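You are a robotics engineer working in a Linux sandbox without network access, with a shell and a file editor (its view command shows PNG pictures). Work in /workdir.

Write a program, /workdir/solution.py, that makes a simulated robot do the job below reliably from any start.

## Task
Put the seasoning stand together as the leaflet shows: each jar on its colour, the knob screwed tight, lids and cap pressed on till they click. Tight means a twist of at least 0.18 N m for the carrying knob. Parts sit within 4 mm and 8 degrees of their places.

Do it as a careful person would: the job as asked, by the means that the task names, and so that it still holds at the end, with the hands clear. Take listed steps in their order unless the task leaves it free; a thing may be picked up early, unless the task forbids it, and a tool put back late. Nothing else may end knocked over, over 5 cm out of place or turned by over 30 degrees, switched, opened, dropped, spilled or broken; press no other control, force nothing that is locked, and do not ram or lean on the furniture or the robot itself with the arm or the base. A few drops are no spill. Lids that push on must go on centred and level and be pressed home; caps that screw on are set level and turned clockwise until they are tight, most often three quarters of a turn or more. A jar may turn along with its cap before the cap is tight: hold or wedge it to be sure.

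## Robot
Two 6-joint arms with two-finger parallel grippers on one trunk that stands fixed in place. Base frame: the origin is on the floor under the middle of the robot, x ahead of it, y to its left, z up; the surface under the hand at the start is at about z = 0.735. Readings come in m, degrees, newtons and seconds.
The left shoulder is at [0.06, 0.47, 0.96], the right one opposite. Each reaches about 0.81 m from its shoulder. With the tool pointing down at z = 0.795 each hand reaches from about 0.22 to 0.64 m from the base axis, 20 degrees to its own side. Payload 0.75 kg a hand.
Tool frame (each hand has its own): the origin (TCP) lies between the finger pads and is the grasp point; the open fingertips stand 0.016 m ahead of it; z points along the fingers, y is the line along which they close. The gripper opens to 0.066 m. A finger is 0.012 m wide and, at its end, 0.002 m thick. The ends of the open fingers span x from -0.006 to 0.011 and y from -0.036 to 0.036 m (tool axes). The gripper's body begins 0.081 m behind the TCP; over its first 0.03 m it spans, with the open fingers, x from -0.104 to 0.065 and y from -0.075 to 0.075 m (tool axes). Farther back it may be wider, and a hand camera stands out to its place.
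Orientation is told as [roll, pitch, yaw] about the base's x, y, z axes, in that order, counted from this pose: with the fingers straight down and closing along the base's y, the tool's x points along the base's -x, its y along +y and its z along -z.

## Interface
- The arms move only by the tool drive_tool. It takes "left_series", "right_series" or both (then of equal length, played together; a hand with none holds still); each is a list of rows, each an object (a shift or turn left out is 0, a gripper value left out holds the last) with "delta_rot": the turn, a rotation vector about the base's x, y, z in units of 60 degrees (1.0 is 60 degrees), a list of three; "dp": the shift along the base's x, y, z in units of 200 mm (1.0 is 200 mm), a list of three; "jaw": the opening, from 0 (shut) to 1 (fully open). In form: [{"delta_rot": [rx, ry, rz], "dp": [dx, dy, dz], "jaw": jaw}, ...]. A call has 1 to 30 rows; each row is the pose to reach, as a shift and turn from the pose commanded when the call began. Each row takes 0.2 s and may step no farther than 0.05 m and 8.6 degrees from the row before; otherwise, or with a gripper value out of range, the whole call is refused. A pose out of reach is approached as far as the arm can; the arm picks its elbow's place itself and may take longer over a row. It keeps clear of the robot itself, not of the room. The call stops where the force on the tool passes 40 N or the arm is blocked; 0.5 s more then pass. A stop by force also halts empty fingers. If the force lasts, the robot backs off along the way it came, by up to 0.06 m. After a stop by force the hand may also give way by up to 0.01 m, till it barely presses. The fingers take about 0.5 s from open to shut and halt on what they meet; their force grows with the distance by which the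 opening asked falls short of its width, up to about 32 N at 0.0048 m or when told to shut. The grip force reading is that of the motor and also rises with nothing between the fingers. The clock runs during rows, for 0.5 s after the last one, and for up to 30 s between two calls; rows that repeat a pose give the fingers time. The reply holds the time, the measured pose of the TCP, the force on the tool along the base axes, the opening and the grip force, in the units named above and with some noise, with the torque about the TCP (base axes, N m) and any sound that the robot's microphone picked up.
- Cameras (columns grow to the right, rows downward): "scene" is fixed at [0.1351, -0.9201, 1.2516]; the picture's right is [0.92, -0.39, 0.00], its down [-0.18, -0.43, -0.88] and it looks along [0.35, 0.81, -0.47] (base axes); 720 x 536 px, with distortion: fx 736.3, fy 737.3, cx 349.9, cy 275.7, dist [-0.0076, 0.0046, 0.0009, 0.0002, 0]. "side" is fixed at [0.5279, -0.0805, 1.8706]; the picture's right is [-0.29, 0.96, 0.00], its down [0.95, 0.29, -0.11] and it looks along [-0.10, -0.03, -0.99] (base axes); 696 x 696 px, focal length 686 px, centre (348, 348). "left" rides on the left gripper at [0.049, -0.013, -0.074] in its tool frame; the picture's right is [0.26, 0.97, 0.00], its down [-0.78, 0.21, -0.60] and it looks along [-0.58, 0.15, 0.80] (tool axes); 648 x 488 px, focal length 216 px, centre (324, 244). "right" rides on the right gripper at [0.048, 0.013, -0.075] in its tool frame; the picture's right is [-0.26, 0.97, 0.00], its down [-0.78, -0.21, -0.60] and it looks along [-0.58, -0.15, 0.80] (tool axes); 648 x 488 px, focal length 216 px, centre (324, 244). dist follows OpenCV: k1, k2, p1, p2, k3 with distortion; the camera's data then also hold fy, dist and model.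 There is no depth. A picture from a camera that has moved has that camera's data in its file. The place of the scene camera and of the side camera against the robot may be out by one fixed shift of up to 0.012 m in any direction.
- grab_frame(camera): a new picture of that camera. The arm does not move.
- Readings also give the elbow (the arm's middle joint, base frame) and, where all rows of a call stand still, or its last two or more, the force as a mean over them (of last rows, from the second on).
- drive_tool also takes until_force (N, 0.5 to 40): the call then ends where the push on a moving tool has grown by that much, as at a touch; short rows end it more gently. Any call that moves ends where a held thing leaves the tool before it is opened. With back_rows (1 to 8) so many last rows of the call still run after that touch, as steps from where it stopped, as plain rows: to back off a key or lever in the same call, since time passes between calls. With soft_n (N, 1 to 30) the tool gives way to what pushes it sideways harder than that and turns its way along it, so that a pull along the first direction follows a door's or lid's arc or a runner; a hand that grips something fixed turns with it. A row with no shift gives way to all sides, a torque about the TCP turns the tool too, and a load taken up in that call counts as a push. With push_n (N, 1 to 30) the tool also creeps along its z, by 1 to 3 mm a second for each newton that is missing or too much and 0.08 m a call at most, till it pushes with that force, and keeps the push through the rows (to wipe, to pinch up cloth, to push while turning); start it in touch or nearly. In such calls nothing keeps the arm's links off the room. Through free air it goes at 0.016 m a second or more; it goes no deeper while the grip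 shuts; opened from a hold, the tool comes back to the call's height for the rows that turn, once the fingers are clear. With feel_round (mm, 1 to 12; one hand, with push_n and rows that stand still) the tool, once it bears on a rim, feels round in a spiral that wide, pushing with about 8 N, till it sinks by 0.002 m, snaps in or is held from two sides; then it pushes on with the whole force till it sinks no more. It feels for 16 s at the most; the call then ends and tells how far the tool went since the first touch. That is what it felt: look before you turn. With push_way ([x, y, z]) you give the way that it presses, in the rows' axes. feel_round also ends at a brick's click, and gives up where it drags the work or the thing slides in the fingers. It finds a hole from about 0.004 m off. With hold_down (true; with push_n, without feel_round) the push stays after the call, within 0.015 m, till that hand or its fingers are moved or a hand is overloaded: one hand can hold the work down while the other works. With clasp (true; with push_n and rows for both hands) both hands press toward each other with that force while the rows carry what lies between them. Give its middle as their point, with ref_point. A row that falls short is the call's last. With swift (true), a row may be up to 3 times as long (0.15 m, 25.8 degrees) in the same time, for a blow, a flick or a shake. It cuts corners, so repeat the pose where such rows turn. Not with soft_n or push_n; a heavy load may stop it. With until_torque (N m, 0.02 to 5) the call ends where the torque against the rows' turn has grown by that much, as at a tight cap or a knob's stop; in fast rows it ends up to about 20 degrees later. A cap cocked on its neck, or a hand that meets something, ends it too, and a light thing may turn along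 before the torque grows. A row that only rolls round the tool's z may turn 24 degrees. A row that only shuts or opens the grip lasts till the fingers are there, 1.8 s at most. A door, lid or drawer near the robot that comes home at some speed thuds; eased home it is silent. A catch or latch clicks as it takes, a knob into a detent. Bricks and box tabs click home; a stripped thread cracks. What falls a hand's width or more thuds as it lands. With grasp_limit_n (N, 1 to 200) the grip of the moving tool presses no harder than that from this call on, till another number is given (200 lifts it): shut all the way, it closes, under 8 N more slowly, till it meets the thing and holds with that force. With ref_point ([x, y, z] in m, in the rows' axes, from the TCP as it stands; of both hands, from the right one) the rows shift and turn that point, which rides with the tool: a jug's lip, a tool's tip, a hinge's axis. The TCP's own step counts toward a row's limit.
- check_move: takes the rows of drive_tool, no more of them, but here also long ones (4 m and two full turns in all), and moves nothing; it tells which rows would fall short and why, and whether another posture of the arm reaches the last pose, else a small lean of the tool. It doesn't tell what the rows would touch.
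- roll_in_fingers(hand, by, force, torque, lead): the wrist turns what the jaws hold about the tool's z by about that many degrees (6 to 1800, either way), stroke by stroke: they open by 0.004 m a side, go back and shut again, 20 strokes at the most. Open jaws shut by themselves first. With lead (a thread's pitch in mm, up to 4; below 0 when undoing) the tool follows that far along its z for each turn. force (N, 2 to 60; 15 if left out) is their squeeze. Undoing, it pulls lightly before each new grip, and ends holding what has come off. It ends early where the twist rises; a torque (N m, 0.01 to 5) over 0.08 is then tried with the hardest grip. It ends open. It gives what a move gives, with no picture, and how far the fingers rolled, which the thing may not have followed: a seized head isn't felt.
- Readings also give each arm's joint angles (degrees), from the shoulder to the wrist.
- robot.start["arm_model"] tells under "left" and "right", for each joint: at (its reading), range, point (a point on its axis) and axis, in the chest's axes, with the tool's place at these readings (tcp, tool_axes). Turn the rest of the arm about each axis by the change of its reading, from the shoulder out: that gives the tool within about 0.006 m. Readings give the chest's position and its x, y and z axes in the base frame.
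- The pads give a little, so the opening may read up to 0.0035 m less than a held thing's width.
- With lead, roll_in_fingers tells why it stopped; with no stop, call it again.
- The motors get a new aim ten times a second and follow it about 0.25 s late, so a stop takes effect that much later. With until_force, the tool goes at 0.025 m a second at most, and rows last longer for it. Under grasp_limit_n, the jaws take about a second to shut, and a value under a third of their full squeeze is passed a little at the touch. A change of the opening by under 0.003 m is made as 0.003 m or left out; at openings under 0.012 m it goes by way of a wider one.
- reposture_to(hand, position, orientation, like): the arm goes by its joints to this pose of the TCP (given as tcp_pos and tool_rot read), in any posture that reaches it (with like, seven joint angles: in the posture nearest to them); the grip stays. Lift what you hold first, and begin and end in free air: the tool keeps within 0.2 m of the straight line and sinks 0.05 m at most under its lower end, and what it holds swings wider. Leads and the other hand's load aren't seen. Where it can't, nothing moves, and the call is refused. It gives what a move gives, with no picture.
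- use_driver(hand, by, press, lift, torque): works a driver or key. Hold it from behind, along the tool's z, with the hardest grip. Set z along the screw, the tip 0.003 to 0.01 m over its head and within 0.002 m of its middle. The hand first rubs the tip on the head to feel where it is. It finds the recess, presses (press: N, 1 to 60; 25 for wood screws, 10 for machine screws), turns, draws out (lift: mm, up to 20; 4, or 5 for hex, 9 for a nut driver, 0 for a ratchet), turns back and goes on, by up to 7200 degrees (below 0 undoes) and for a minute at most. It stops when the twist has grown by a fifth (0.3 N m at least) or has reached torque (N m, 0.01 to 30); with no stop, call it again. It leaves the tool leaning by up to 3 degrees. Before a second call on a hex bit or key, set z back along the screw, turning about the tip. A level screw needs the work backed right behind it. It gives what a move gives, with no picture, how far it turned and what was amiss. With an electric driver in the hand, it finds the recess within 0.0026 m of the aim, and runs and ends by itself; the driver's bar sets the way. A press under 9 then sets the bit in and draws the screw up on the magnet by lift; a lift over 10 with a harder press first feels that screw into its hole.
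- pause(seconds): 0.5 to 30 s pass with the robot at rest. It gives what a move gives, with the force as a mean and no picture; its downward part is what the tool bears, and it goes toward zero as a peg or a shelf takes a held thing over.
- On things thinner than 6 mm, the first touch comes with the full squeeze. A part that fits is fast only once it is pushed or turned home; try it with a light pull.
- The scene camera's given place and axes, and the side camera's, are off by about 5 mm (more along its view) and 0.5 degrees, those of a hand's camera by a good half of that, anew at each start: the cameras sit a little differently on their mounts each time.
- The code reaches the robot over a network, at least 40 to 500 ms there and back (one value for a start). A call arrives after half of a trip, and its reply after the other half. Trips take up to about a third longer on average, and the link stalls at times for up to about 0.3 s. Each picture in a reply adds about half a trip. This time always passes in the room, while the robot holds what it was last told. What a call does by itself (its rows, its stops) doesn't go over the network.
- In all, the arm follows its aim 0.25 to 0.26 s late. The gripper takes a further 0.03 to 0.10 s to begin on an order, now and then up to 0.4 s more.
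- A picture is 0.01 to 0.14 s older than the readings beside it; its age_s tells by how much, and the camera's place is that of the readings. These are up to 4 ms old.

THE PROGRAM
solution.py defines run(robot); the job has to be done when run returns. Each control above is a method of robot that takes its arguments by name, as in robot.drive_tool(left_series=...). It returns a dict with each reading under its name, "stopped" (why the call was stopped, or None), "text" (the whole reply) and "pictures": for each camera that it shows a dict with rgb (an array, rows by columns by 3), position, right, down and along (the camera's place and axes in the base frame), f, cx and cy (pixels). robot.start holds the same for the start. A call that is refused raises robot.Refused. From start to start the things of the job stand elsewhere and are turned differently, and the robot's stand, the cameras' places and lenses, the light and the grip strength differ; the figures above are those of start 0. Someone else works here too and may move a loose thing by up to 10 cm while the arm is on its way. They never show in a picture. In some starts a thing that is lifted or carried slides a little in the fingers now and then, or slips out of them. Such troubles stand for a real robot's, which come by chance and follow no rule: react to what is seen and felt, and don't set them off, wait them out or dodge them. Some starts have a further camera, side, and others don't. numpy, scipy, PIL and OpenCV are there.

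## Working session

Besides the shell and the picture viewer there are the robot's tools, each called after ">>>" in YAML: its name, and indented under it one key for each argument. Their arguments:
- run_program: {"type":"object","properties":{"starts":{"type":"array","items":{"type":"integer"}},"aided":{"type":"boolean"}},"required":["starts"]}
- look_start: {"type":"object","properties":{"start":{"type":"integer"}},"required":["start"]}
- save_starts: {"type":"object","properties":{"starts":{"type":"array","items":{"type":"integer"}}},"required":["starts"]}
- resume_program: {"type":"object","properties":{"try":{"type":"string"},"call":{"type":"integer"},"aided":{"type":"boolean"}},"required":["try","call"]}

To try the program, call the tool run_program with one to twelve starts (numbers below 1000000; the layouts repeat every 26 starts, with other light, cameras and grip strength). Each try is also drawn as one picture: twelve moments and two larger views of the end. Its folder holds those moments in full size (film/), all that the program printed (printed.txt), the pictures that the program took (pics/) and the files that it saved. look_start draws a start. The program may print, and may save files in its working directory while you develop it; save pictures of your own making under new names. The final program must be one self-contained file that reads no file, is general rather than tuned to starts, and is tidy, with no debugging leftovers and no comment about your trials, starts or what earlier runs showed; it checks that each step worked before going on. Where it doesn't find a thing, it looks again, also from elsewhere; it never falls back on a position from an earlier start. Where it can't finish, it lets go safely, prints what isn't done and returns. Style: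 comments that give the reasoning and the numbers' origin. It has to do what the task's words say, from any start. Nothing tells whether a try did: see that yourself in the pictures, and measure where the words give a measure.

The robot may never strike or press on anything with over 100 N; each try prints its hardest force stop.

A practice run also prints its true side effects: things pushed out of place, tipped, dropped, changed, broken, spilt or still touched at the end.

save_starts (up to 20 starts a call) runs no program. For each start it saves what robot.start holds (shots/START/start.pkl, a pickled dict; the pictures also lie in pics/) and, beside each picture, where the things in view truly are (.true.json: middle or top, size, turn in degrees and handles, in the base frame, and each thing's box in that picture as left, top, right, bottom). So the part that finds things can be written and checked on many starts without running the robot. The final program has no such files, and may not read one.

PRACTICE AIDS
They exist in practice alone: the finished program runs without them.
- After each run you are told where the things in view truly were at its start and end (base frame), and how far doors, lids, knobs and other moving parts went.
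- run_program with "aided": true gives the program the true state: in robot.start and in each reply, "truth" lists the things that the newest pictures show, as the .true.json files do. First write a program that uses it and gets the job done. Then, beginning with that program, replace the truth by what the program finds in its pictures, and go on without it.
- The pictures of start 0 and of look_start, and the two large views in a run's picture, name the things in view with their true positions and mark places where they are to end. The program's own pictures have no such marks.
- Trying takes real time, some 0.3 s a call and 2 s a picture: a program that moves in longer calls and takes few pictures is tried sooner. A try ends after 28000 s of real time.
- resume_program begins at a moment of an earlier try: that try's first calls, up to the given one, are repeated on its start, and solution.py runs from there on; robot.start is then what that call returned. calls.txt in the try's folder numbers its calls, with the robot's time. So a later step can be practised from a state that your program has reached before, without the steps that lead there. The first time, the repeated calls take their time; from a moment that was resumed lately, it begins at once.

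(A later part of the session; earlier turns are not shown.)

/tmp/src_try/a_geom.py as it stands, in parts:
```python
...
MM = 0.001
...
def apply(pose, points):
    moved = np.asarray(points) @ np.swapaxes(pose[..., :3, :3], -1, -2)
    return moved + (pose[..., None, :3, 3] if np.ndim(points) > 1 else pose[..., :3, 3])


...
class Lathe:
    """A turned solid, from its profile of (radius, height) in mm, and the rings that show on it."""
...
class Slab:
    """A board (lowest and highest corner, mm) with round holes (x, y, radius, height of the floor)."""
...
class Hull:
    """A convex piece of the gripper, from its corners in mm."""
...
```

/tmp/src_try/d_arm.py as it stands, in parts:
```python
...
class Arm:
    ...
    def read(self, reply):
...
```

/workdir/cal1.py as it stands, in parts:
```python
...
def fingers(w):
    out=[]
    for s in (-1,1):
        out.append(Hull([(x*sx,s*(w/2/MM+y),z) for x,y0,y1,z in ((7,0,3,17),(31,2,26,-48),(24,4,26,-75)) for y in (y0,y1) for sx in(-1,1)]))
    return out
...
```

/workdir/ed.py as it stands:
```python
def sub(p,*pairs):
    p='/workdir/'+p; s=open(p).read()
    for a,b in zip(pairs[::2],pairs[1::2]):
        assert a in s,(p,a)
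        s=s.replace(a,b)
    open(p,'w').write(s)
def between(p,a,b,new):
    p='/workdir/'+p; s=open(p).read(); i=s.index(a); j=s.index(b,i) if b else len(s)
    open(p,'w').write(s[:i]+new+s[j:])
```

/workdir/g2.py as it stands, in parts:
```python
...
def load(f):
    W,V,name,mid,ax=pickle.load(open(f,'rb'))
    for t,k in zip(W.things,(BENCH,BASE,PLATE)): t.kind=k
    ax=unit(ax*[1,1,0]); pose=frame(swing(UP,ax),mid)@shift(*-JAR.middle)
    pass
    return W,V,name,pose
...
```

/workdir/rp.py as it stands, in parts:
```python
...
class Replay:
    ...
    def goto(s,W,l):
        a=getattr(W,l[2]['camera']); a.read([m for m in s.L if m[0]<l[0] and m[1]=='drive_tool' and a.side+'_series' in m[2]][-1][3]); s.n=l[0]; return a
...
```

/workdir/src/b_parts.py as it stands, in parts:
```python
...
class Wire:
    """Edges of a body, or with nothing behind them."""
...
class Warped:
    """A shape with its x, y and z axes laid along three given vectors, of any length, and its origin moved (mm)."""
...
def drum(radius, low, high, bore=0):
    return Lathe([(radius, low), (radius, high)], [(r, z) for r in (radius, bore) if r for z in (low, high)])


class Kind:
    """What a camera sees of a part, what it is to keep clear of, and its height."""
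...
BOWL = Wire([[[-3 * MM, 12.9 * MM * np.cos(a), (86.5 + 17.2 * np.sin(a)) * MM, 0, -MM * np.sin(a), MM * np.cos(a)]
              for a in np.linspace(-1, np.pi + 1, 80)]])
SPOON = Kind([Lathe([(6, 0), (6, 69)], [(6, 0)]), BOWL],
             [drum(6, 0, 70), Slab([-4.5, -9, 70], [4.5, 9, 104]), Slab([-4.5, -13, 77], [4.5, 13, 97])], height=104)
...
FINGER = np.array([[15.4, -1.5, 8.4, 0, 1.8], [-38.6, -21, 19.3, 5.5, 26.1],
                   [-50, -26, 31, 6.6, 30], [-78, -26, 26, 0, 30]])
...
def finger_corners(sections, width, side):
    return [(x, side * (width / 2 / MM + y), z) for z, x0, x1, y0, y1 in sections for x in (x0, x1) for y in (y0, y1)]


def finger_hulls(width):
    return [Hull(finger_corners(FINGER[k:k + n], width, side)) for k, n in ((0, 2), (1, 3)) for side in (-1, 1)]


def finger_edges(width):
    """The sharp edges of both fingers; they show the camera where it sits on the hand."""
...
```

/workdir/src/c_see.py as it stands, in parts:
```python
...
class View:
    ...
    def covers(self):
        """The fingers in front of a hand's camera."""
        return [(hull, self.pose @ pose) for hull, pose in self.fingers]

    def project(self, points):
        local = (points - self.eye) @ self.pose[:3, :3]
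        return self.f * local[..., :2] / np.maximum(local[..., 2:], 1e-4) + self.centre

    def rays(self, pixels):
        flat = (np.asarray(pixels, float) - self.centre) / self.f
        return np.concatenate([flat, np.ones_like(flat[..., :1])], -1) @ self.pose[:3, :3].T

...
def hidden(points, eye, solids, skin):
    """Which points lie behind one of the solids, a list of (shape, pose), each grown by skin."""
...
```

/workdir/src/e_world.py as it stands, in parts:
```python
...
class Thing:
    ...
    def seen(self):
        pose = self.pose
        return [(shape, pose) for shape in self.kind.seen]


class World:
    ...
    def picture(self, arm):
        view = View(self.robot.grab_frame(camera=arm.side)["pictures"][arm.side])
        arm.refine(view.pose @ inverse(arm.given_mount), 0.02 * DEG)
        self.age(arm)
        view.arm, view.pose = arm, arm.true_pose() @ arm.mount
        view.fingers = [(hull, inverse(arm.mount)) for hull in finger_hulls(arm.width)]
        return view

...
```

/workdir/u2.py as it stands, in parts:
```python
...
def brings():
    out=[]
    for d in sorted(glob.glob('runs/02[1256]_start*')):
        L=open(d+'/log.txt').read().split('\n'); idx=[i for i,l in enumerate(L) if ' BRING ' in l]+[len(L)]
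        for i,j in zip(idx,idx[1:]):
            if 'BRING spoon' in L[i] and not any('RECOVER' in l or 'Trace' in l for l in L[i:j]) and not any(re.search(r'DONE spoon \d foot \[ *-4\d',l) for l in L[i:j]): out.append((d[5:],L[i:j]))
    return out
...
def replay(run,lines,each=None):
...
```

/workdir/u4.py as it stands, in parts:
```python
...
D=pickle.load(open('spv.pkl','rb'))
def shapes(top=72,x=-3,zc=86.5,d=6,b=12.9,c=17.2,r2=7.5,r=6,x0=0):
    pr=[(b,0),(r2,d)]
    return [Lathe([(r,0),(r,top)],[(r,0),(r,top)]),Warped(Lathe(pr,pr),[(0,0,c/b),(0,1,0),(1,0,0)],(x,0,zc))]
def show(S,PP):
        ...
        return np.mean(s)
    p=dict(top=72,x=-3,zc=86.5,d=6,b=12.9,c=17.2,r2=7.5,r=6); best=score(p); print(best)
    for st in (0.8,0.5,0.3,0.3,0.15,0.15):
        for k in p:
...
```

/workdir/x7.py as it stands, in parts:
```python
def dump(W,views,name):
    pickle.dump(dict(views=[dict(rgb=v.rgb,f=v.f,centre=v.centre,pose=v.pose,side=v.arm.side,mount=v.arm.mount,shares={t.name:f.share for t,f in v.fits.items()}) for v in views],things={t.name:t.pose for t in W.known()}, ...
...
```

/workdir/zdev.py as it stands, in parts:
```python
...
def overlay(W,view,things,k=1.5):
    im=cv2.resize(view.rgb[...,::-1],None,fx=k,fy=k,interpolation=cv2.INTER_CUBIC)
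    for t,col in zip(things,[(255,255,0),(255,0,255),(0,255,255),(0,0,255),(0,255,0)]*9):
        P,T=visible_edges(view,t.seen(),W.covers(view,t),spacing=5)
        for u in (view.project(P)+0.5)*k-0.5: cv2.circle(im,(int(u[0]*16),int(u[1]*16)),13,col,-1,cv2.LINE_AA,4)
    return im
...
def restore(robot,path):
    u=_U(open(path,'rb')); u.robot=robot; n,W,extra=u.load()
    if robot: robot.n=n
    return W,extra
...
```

View /workdir/v/a.png

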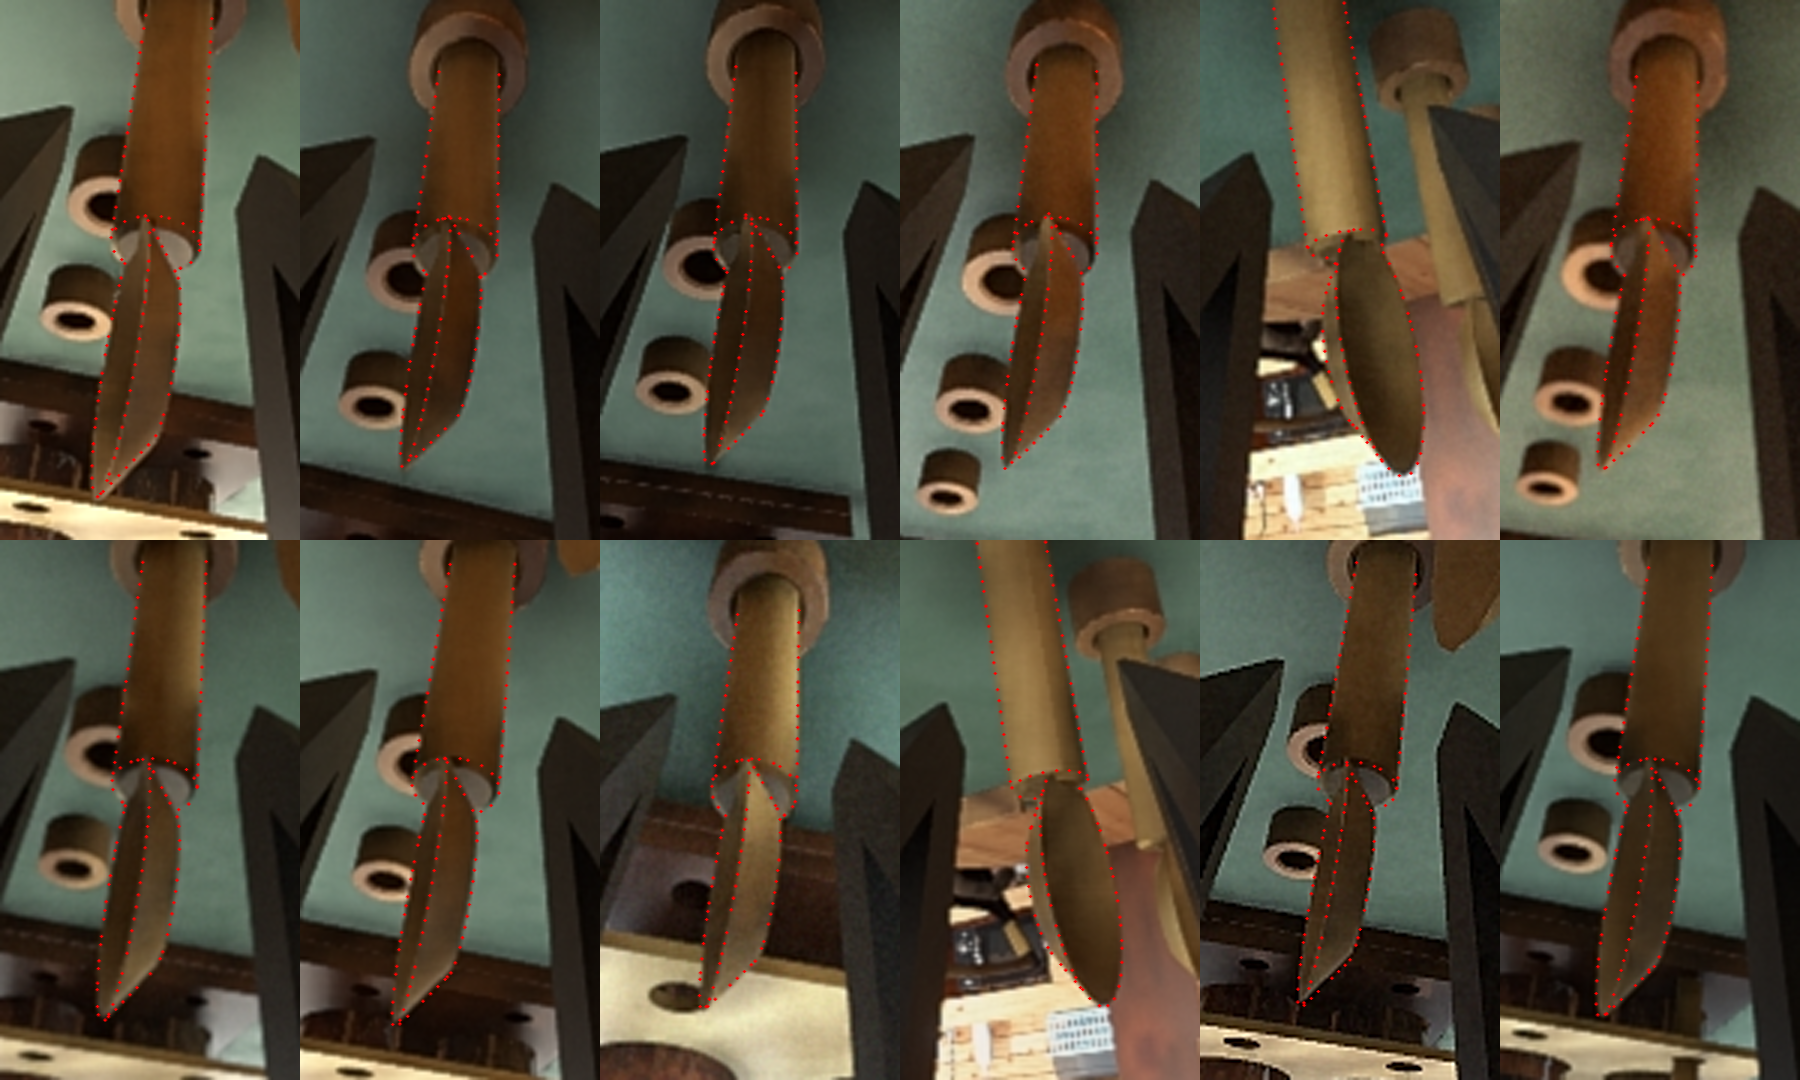

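```bash
cd /workdir && python - <<'E'
s=open('u4.py').read()
s=s.replace("r=6,x0=0):","r=6,rt=5,ch=1,z0=0):").replace("Lathe([(r,0),(r,top)],[(r,0),(r,top)])","Lathe([(r,z0),(r,top-ch),(rt,top)],[(r,z0),(rt,top)])")
s=s.replace("p=dict(top=72,x=-3,zc=86.5,d=6,b=12.9,c=17.2,r2=7.5,r=6)","p=dict(top=71.7,x=-3,zc=86.65,d=5.05,b=12.9,c=17.5,r2=7.95,r=6,rt=5,ch=1,z0=0)").replace("(0.8,0.5,0.3,0.3,0.15,0.15)","(0.4,0.3,0.15,0.15,0.1)")
open('u4.py','w').write(s)
E
export OMP_NUM_THREADS=1 OPENBLAS_NUM_THREADS=1; python u4.py
cat > u5.py <<'E'
from u2 import *
import u4
del u4.D
if sys.argv[1]!='old': SPOON.seen=u4.shapes(**eval(sys.argv[2]))
out=[]
for b in brings(): out+=replay(*b)
pickle.dump(out,open(f'sp_{sys.argv[1]}.pkl','wb'))
E
cat > u6.py <<'E'
import pickle,sys,numpy as np
np.set_printoptions(linewidth=200,suppress=True,precision=2)
for n in sys.argv[1:]:
    O=[o for o in pickle.load(open(f'sp_{n}.pkl','rb')) if o[6] is not None]; print(n)
    for st in('take','held','hover','peck','free'):
        S=[o for o in O if o[3]==st]; E=np.array([[*o[6][:3],o[6][3]-o[6][4]] for o in S])
        print(' ',st,len(S),'share %.2f min %.2f count %d'%(np.mean([o[4] for o in S]),min(o[4] for o in S),np.median([o[5] for o in S])),'mean',E.mean(0),'sd',E.std(0),'max',np.abs(E-np.median(E,0)).max(0))
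    for o in O:
        if o[3] in('peck','free') and (abs(o[6][2]-0.4)>2.2 or abs(o[6][3]-o[6][4])>3.5): print('    ',o[0],o[1],o[3],'%.2f'%o[4],o[5],o[6])
E
```

```text
0.8664363052555932
{'top': 71.7, 'x': -3, 'zc': 86.65, 'd': 5.05, 'b': 12.9, 'c': 17.5, 'r2': 7.95, 'r': 6, 'rt': 5, 'ch': 0.6, 'z0': 0.4} 0.8672949695955013
{'top': 71.7, 'x': -3, 'zc': 86.65, 'd': 5.05, 'b': 12.9, 'c': 17.5, 'r2': 7.95, 'r': 6, 'rt': 4.7, 'ch': 0.6, 'z0': 0.4} 0.867685685582093
{'top': 71.55, 'x': -3, 'zc': 86.8, 'd': 5.05, 'b': 12.9, 'c': 17.2, 'r2': 7.95, 'r': 6, 'rt': 4.85, 'ch': 0.6, 'z0': 0.25} 0.869574715138766
{'top': 71.55, 'x': -3, 'zc': 86.8, 'd': 5.05, 'b': 13.2, 'c': 17.2, 'r2': 8.1, 'r': 6, 'rt': 4.85, 'ch': 0.75, 'z0': 0.1} 0.8704005881881557
{'top': 71.55, 'x': -3, 'zc': 86.8, 'd': 5.05, 'b': 13.2, 'c': 17.2, 'r2': 8.0, 'r': 6, 'rt': 4.85, 'ch': 0.75, 'z0': 0.1} 0.870685919248429
```

```bash
cd /workdir && export OMP_NUM_THREADS=1 OPENBLAS_NUM_THREADS=1; (python u5.py old > o1.txt 2>&1 &); python u5.py new "dict(top=71.6,x=-3,zc=86.7,d=5,b=13,c=17.3,r2=8,r=6,rt=5,ch=1,z0=0)"; sleep 15; cat o1.txt; python u6.py old new
```

```text
old
  take 423 share 0.88 min 0.63 count 70 mean [ 0.88 -0.36  0.58  0.47] sd [1.91 0.97 0.79 0.95] max [6.55 4.15 7.83 9.39]
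  held 282 share 0.90 min 0.73 count 77 mean [ 0.6  -0.37  0.17  0.22] sd [1.5  1.07 0.91 0.71] max [6.6  3.68 2.93 3.82]
  hover 534 share 0.89 min 0.68 count 64 mean [ 0.29 -0.07  0.05 -0.3 ] sd [0.95 1.12 1.22 0.98] max [ 3.5   3.45  9.45 13.03]
  peck 281 share 0.89 min 0.55 count 54 mean [ 0.2  -0.    0.02 -0.29] sd [0.97 1.1  1.31 1.21] max [ 3.54  3.83 10.18  8.7 ]
  free 141 share 0.84 min 0.62 count 48 mean [ 0.14 -0.11  0.18  0.28] sd [0.96 0.78 1.29 1.39] max [ 3.61  3.18 10.27 12.93]
     021_start150 773 peck 0.92 62 [-0.85 -1.67 -1.99  1.52  1.  ]
     021_start150 784 peck 0.81 46 [-1.26 -1.03 -2.1   0.76  1.  ]
     022_start152 794 peck 0.86 35 [ 1.66 -0.79 -1.99  1.08  1.  ]
     022_start158 744 peck 0.85 53 [ 0.6  -2.42 -2.04  2.04  3.  ]
     022_start158 760 peck 0.86 30 [ 0.92 -2.44 -1.91  2.25  2.  ]
     022_start169 717 peck 0.91 68 [ 0.57 -3.8   0.33  0.67  5.  ]
     025_start200 697 peck 0.75 51 [ 2.04 -0.74 -3.59  2.56  4.  ]
     025_start200 712 peck 0.73 60 [ 3.33 -2.12 -5.85  3.18 12.  ]
     025_start200 715 free 0.72 66 [ 3.79 -3.33 -9.63  0.4  13.  ]
     025_start206 820 peck 0.78 30 [ 0.7  -0.61 -2.71  0.93  3.  ]
     026_start214 756 peck 0.89 45 [ 1.72  2.46 -2.26  0.86  1.  ]
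     026_start214 776 peck 0.85 21 [ 0.49 -0.5  -2.95  5.17 11.  ]
     026_start214 780 free 0.88 42 [ 1.36  2.26 -9.75  1.08  8.  ]
     026_start218 704 peck 0.94 84 [ 0.93  1.53 -1.95  1.06  2.  ]
     026_start218 777 peck 0.95 65 [ 0.68  0.79 -1.9   1.46  1.  ]
     026_start222 935 peck 0.96 37 [ 0.1   1.97 -2.23  0.67  2.  ]
     026_start223 729 peck 0.92 35 [ 2.92 -2.5   0.26  4.96  1.  ]
     026_start236 841 peck 0.86 28 [  1.51  -3.22 -10.05  13.42   5.  ]
     026_start236 844 free 0.83 46 [ 1.14 -1.07 -2.24  4.25  6.  ]
new
  take 423 share 0.86 min 0.70 count 111 mean [ 0.9  -0.36  0.65  0.56] sd [1.89 0.89 0.68 0.56] max [6.62 3.52 5.78 4.73]
  held 282 share 0.88 min 0.74 count 122 mean [ 0.56 -0.15  0.45  0.24] sd [1.47 0.81 0.68 0.73] max [6.53 3.61 2.63 6.68]
  hover 534 share 0.88 min 0.69 count 106 mean [ 0.24  0.02  0.46 -0.02] sd [0.93 0.78 0.71 0.76] max [3.73 3.38 2.56 5.8 ]
  peck 281 share 0.87 min 0.69 count 98 mean [0.16 0.04 0.53 0.12] sd [0.94 0.76 0.77 1.02] max [ 3.69  3.24  3.16 10.26]
  free 141 share 0.81 min 0.66 count 82 mean [ 0.16 -0.12  0.28  0.12] sd [0.97 0.69 1.34 1.23] max [ 3.64  3.24 10.42 12.49]
     022_start153 882 peck 0.83 92 [-0.47  0.99  2.76  2.18  1.  ]
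     022_start153 893 peck 0.86 64 [0.24 0.07 2.63 3.94 2.  ]
     022_start158 760 peck 0.87 53 [ 1.04 -2.67 -1.83  2.34  2.  ]
     022_start169 748 peck 0.76 88 [-0.44  0.31  3.74 11.24  1.  ]
     025_start200 715 free 0.72 96 [ 3.79 -3.37 -9.81  0.79 13.  ]
     025_start206 820 peck 0.74 61 [ 0.73 -0.65 -2.38  3.57  3.  ]
     026_start214 780 free 0.80 73 [ 1.28  2.09 -9.72  1.55  8.  ]
     026_start236 844 free 0.90 74 [ 1.79 -2.08 -2.68  4.54  6.  ]
```

```bash
cd /workdir && python - <<'E'
from ed import *
between('src/b_parts.py','BOWL = Wire(','\n# A finger\'s cross','''BOWL = Warped(Lathe([(13, 0), (8, 5)], [(13, 0), (8, 5)]), [(0, 0, 1.33), (0, 1, 0), (1, 0, 0)], (-3, 0, 86.7))  # an oval dish
SPOON = Kind([Lathe([(6, 0), (6, 70.6), (5, 71.6)], [(6, 0), (5, 71.6)]), BOWL],
             [drum(6, 0, 70), Slab([-4.5, -9, 70], [4.5, 9, 104]), Slab([-4.5, -13, 77], [4.5, 13, 97])], height=104)
''')
E
cat > u7.py <<'E'
from u2 import *
ims=[]
for a in sys.argv[1:]:
    run,lo,hi=a.split(':'); lo,hi=int(lo),int(hi)
    b=[b for b in brings() if b[0]==run and int(b[1][0].split()[0])<lo][-1]
    def each(W,v,t,n,st):
        if lo<=n<=hi:
            im=overlay(W,v,[t],3); u=(v.project(apply(t.pose,[0,0,0.06]))*3).astype(int); c=im[max(u[1]-330,0):,u[0]-150:u[0]+150][:660].copy(); cv2.putText(c,str(n),(5,22),0,0.7,(255,255,255),2); ims.append(c)
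    for r in replay(*b,each):
        if lo<=r[1]<=hi: print(r[1],r[3],'%.2f'%r[4],r[5],r[6],'%.1f'%r[7])
ims+=[0*ims[0]]*(-len(ims)%6)
cv2.imwrite('v/a.png',np.vstack([np.hstack(ims[i:i+6]) for i in range(0,len(ims),6)]))
E
export OMP_NUM_THREADS=1 OPENBLAS_NUM_THREADS=1; python u7.py 022_start169:730:760 022_start153:870:885
```

```text
731 held 0.77 132 [-0.1 -0.6 -0.5  0.8  0. ] 63.2
733 held 0.77 134 [-0.1  0.2 -0.   1.9  1. ] 62.5
736 hover 0.78 137 [-0.5 -0.  -0.3  0.2  1. ] 62.5
740 peck 0.69 121 [-0.5  1.   0.5  3.   2. ] 62.4
745 hover 0.69 110 [-1.1  1.9  0.3  4.6  3. ] 61.8
748 peck 0.70 90 [-0.6  0.6  4.2 12.2  1. ] 57.8
752 free 0.75 91 [ 0.7 -0.9 -0.3  0.1  0. ] 0.0
754 take 0.80 95 [ 0.6 -1.1 -0.2  0.2  0. ] 0.0
756 take 0.77 111 [ 0.6 -0.9  0.1  0.4  0. ] 0.0
758 take 0.69 139 [ 0.5 -0.5  0.5  0.4  0. ] 0.0
870 hover 0.87 100 [0.1 1.  1.9 1.1 1. ] 59.7
874 hover 0.87 103 [-0.1  0.7  1.6  1.2  0. ] 59.6
876 hover 0.85 102 [-0.2  0.9  2.6  1.   0. ] 59.6
882 peck 0.84 93 [-0.4  0.9  2.6  2.2  1. ] 59.2
```

View /workdir/v/a.png

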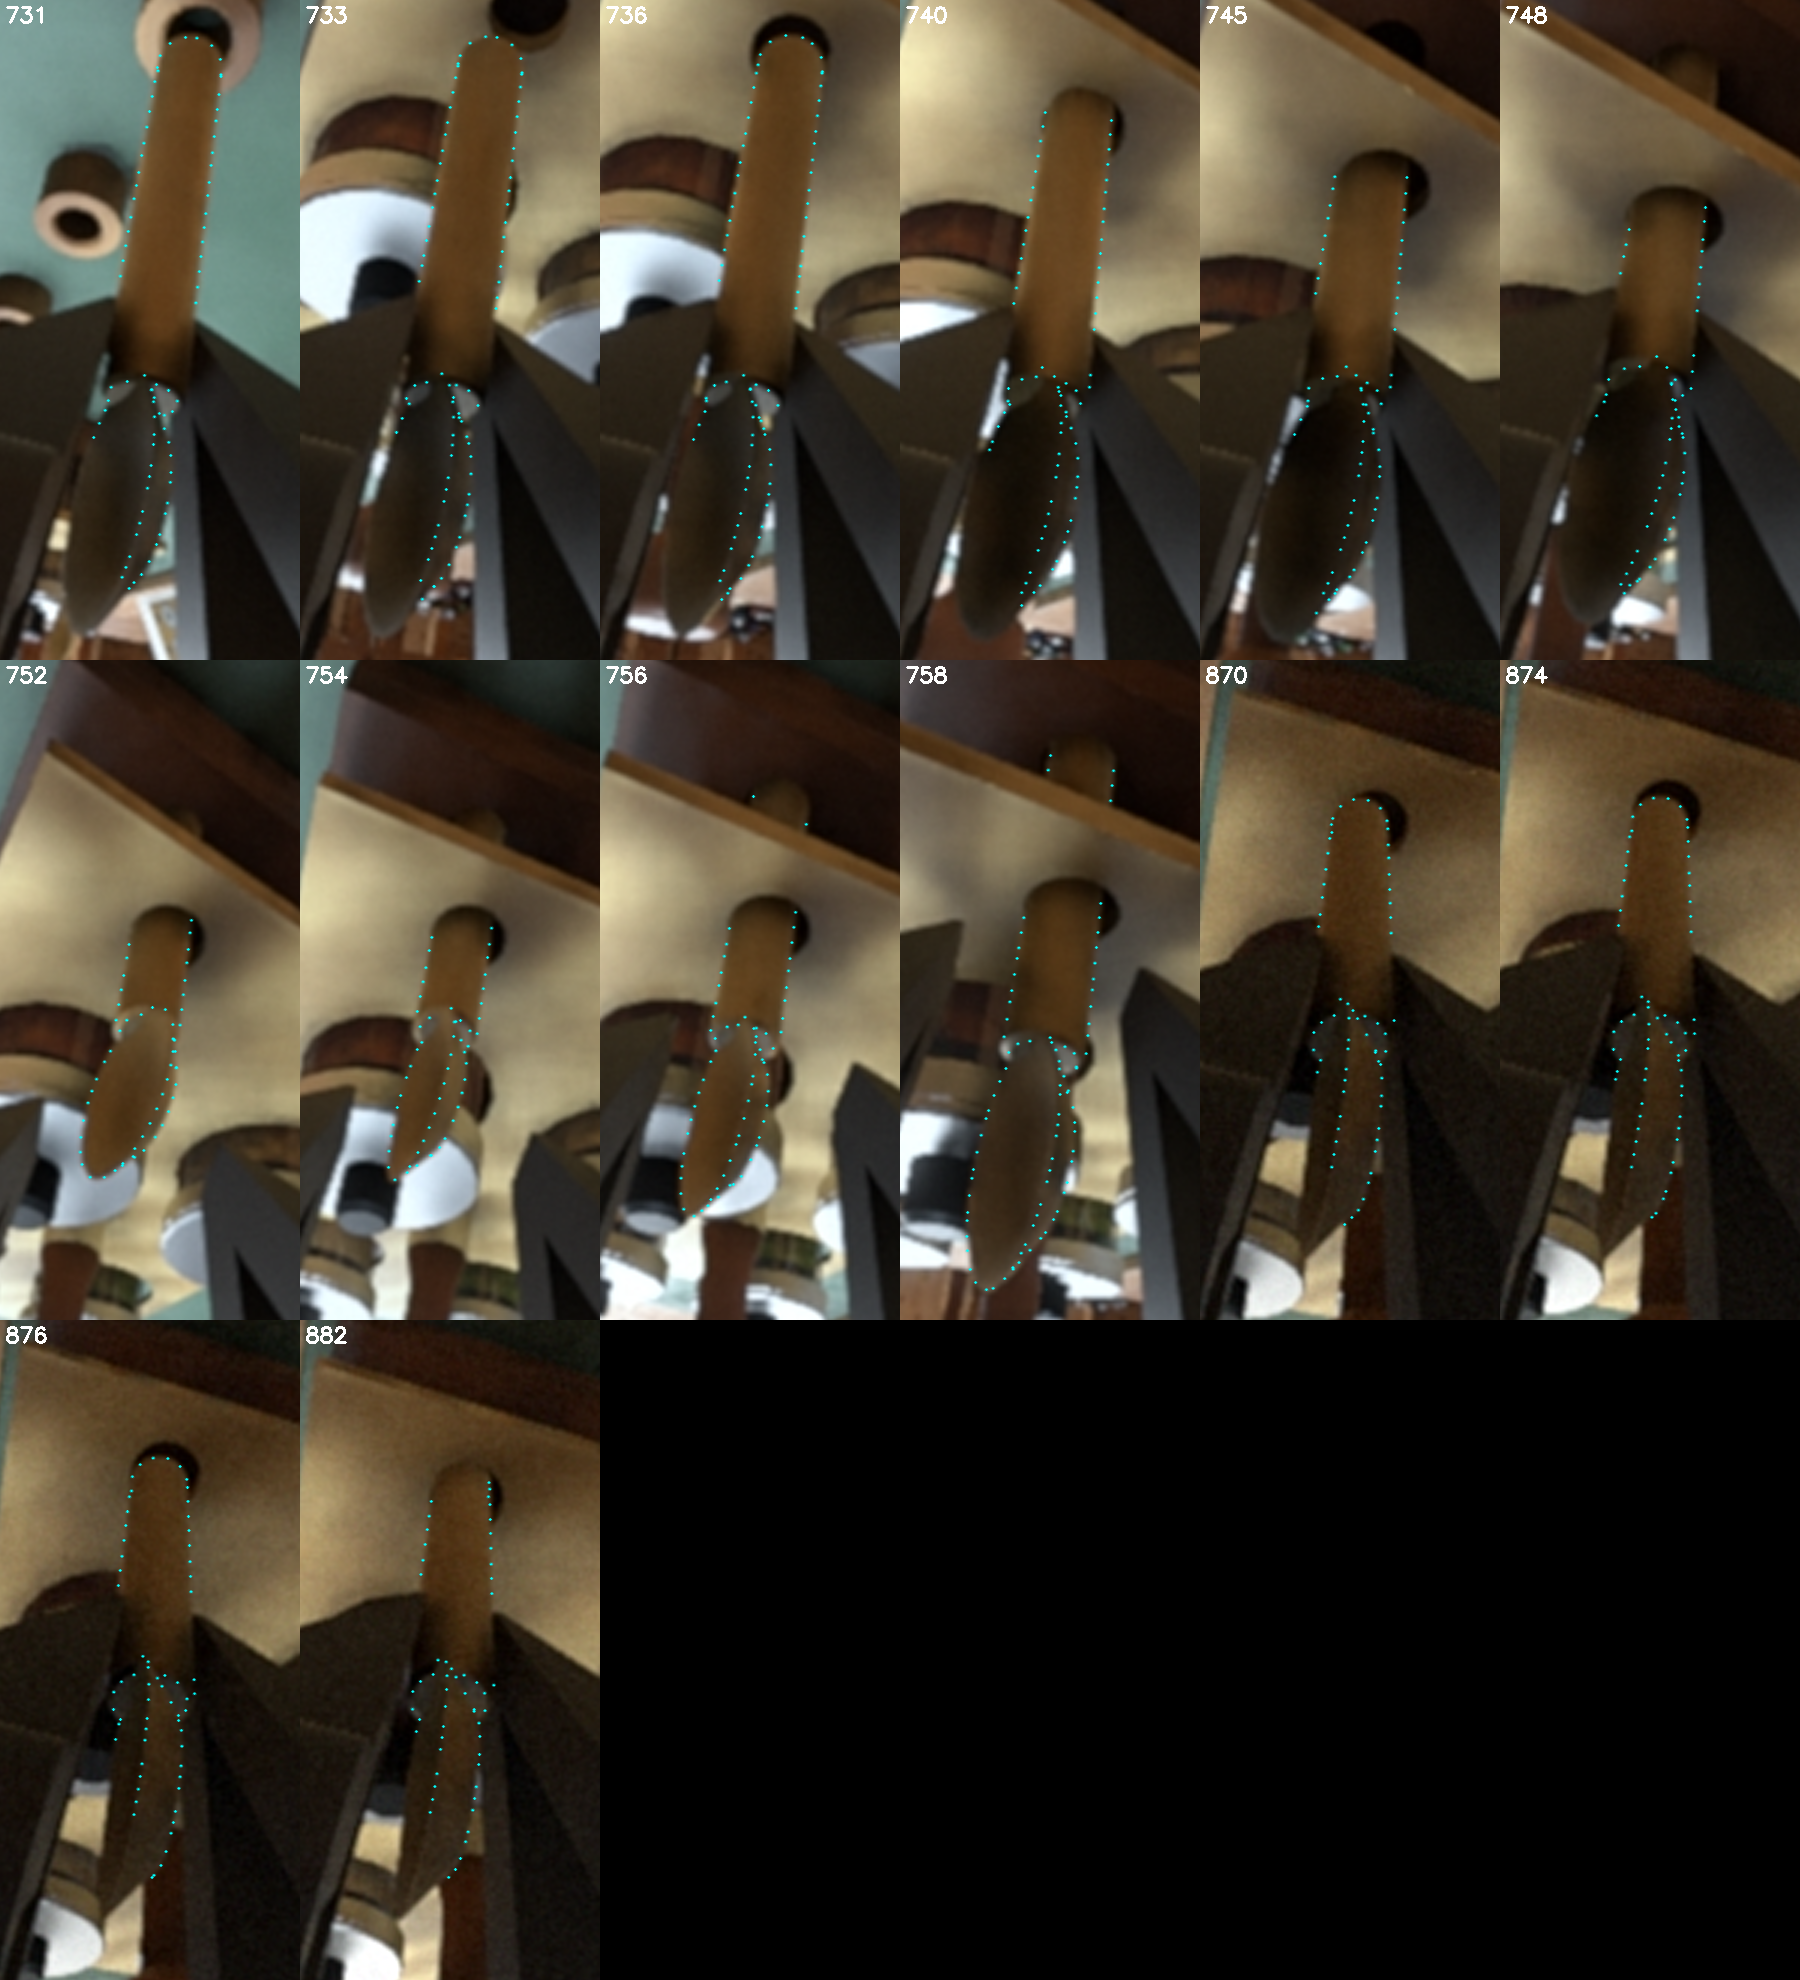

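```bash
cd /workdir && cat > u8.py <<'E'
from u4 import *
ims=[]
H=[d for d in D if d[3]=='held']; H=[H[k] for k in (0,8,20)]+[d for d in H if d[4]=='right'][:3]
for v,P,cov,st,side in H:
    k=3; x0,y0,w,h=230,170,190,200
    im=cv2.resize((255*(v.rgb[y0:y0+h,x0:x0+w,::-1]/255)**0.6).astype(np.uint8),None,fx=k,fy=k,interpolation=cv2.INTER_CUBIC)
    px=np.moveaxis(np.mgrid[0:h*k,0:w*k][::-1],0,-1).reshape(-1,2); px=(px+0.5)/k-0.5+[x0,y0]
    pts=v.eye+v.rays(px)*0.2; pose=v.covers()[0][1]
    wd=2*abs(v.fingers[0][0].corners[0,1])
    split=[(Hull(finger_corners(FINGER[j:j+2],wd,s)),pose) for j in range(3) for s in(-1,1)]
    for cv,skin,col in ((v.covers(),1*MM,(0,0,255)),(v.covers(),0,(0,255,255)),(split,0,(0,255,0))):
        m=hidden(pts,v.eye,cv,skin).reshape(h*k,w*k).astype(np.uint8); im[cv2.morphologyEx(m,cv2.MORPH_GRADIENT,np.ones((2,2)))>0]=col
    ims.append(im)
cv2.imwrite('v/a.png',np.vstack([np.hstack(ims[:3]),np.hstack(ims[3:])]))
E
export OMP_NUM_THREADS=1 OPENBLAS_NUM_THREADS=1; python u8.py
```

```text
(no output)
```

View /workdir/v/a.png

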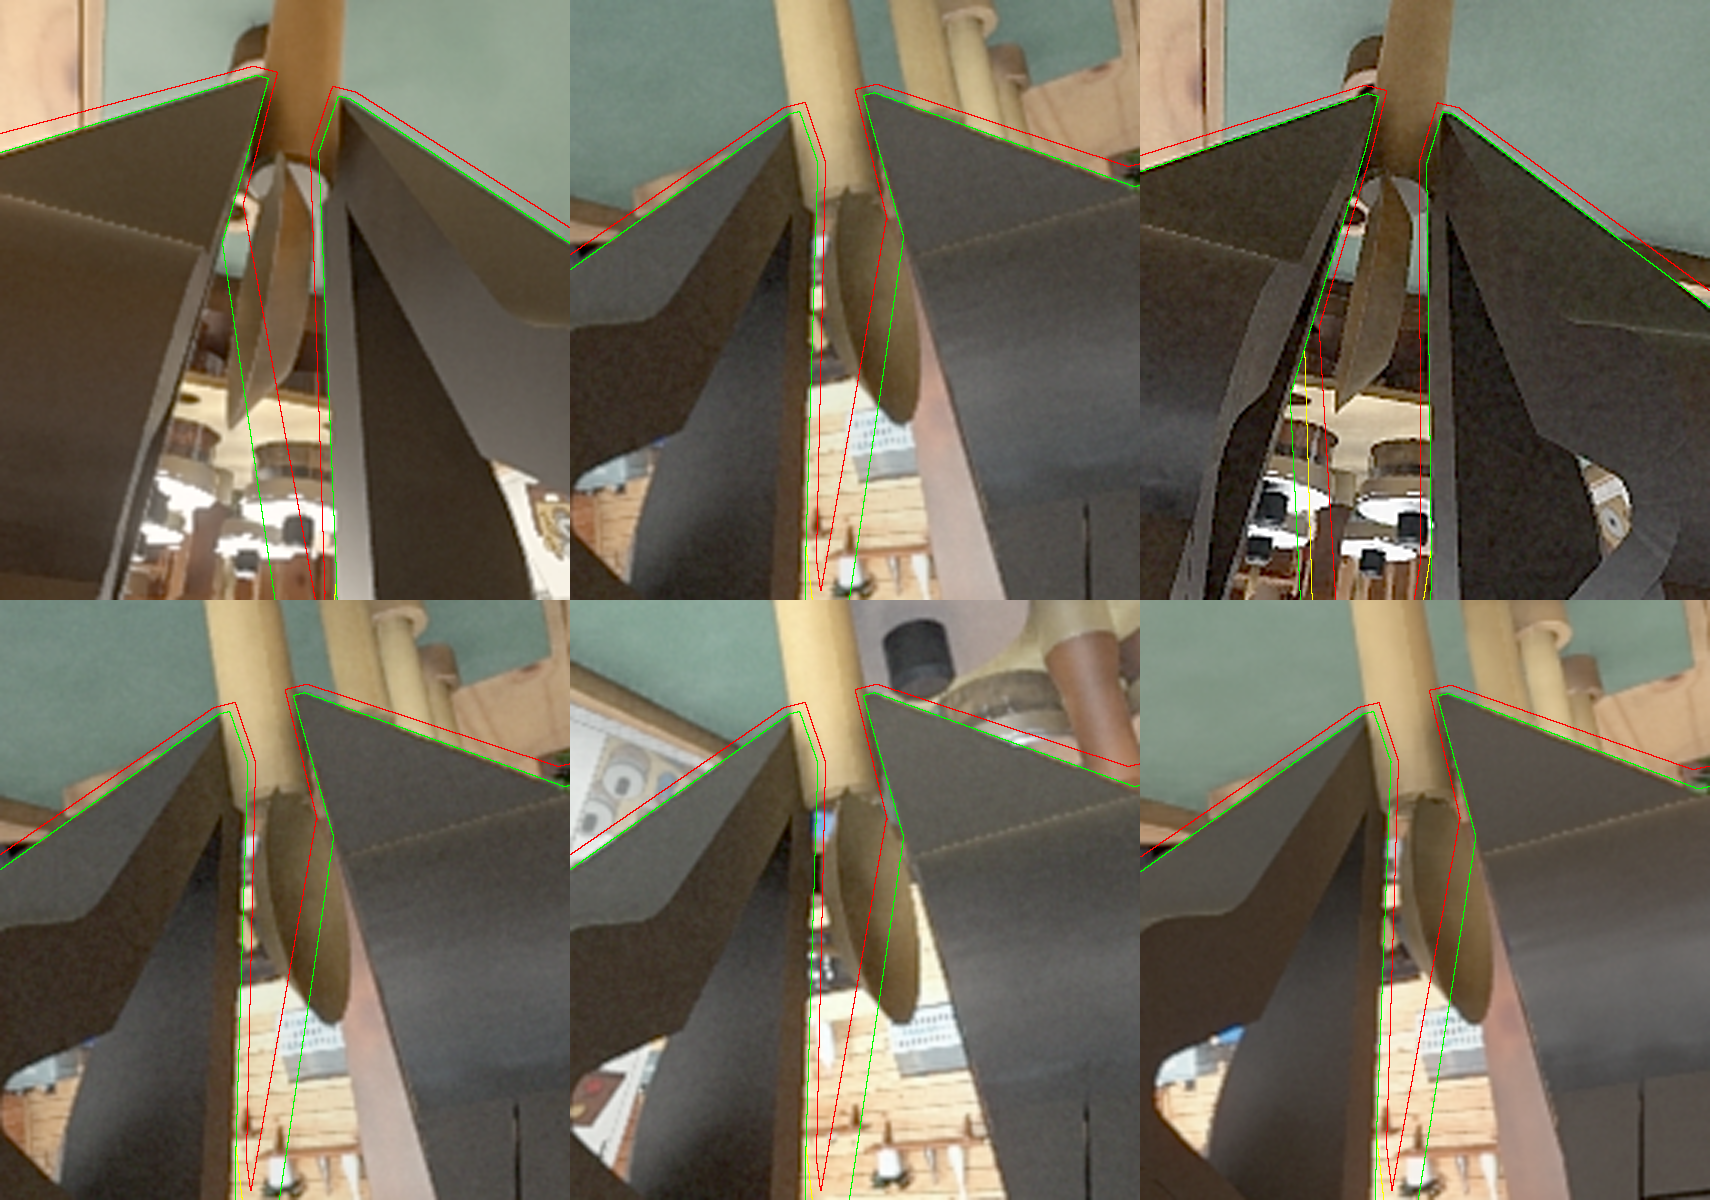

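```bash
cd /workdir && python - <<'E'
from ed import *
sub('src/b_parts.py','''def finger_hulls(width):
    return [Hull(finger_corners(FINGER[k:k + n], width, side)) for k, n in ((0, 2), (1, 3)) for side in (-1, 1)]
''','''def finger_hulls(width):
    """What the fingers hide. Their inner faces are flat all the way as far as the camera sees them."""
    sections = np.c_[FINGER[:, :3], 0.102 * (15.4 - FINGER[:, 0]), FINGER[:, 4]]
    return [Hull(finger_corners(sections[k:k + n], width, side)) for k, n in ((0, 2), (1, 3)) for side in (-1, 1)]
''')
E
cat > u9.py <<'E'
from rp import *
dev.Rec=Replay
R=Replay('026_start219'); W,_=restore(R,sorted(glob.glob(R.d+'/b*.state'))[3]); seen={}
for l in R.shots:
    a=R.goto(W,l); key=(a.side,round(a.width/0.012))
    if key not in seen: seen[key]=W.picture(a)
ims=[]
for key in sorted(seen):
    v=seen[key]; im=(255*(v.rgb[...,::-1]/255)**0.6).astype(np.uint8); h,w=im.shape[:2]
    px=np.moveaxis(np.mgrid[0:h,0:w][::-1],0,-1).reshape(-1,2); m=hidden(v.eye+v.rays(px)*0.2,v.eye,v.covers(),1*MM).reshape(h,w).astype(np.uint8)
    im[cv2.morphologyEx(m,cv2.MORPH_GRADIENT,np.ones((2,2)))>0]=(0,0,255); ims.append(im[130:])
ims+=[0*ims[0]]*(-len(ims)%3)
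cv2.imwrite('v/a.png',np.vstack([np.hstack(ims[i:i+3]) for i in range(0,len(ims),3)]))
E
export OMP_NUM_THREADS=1 OPENBLAS_NUM_THREADS=1; (python u5.py new2 "dict(top=71.6,x=-3,zc=86.7,d=5,b=13,c=17.3,r2=8,r=6,rt=5,ch=1,z0=0)" > o1.txt 2>&1 &) ; python u9.py
```

```text
(no output)
```

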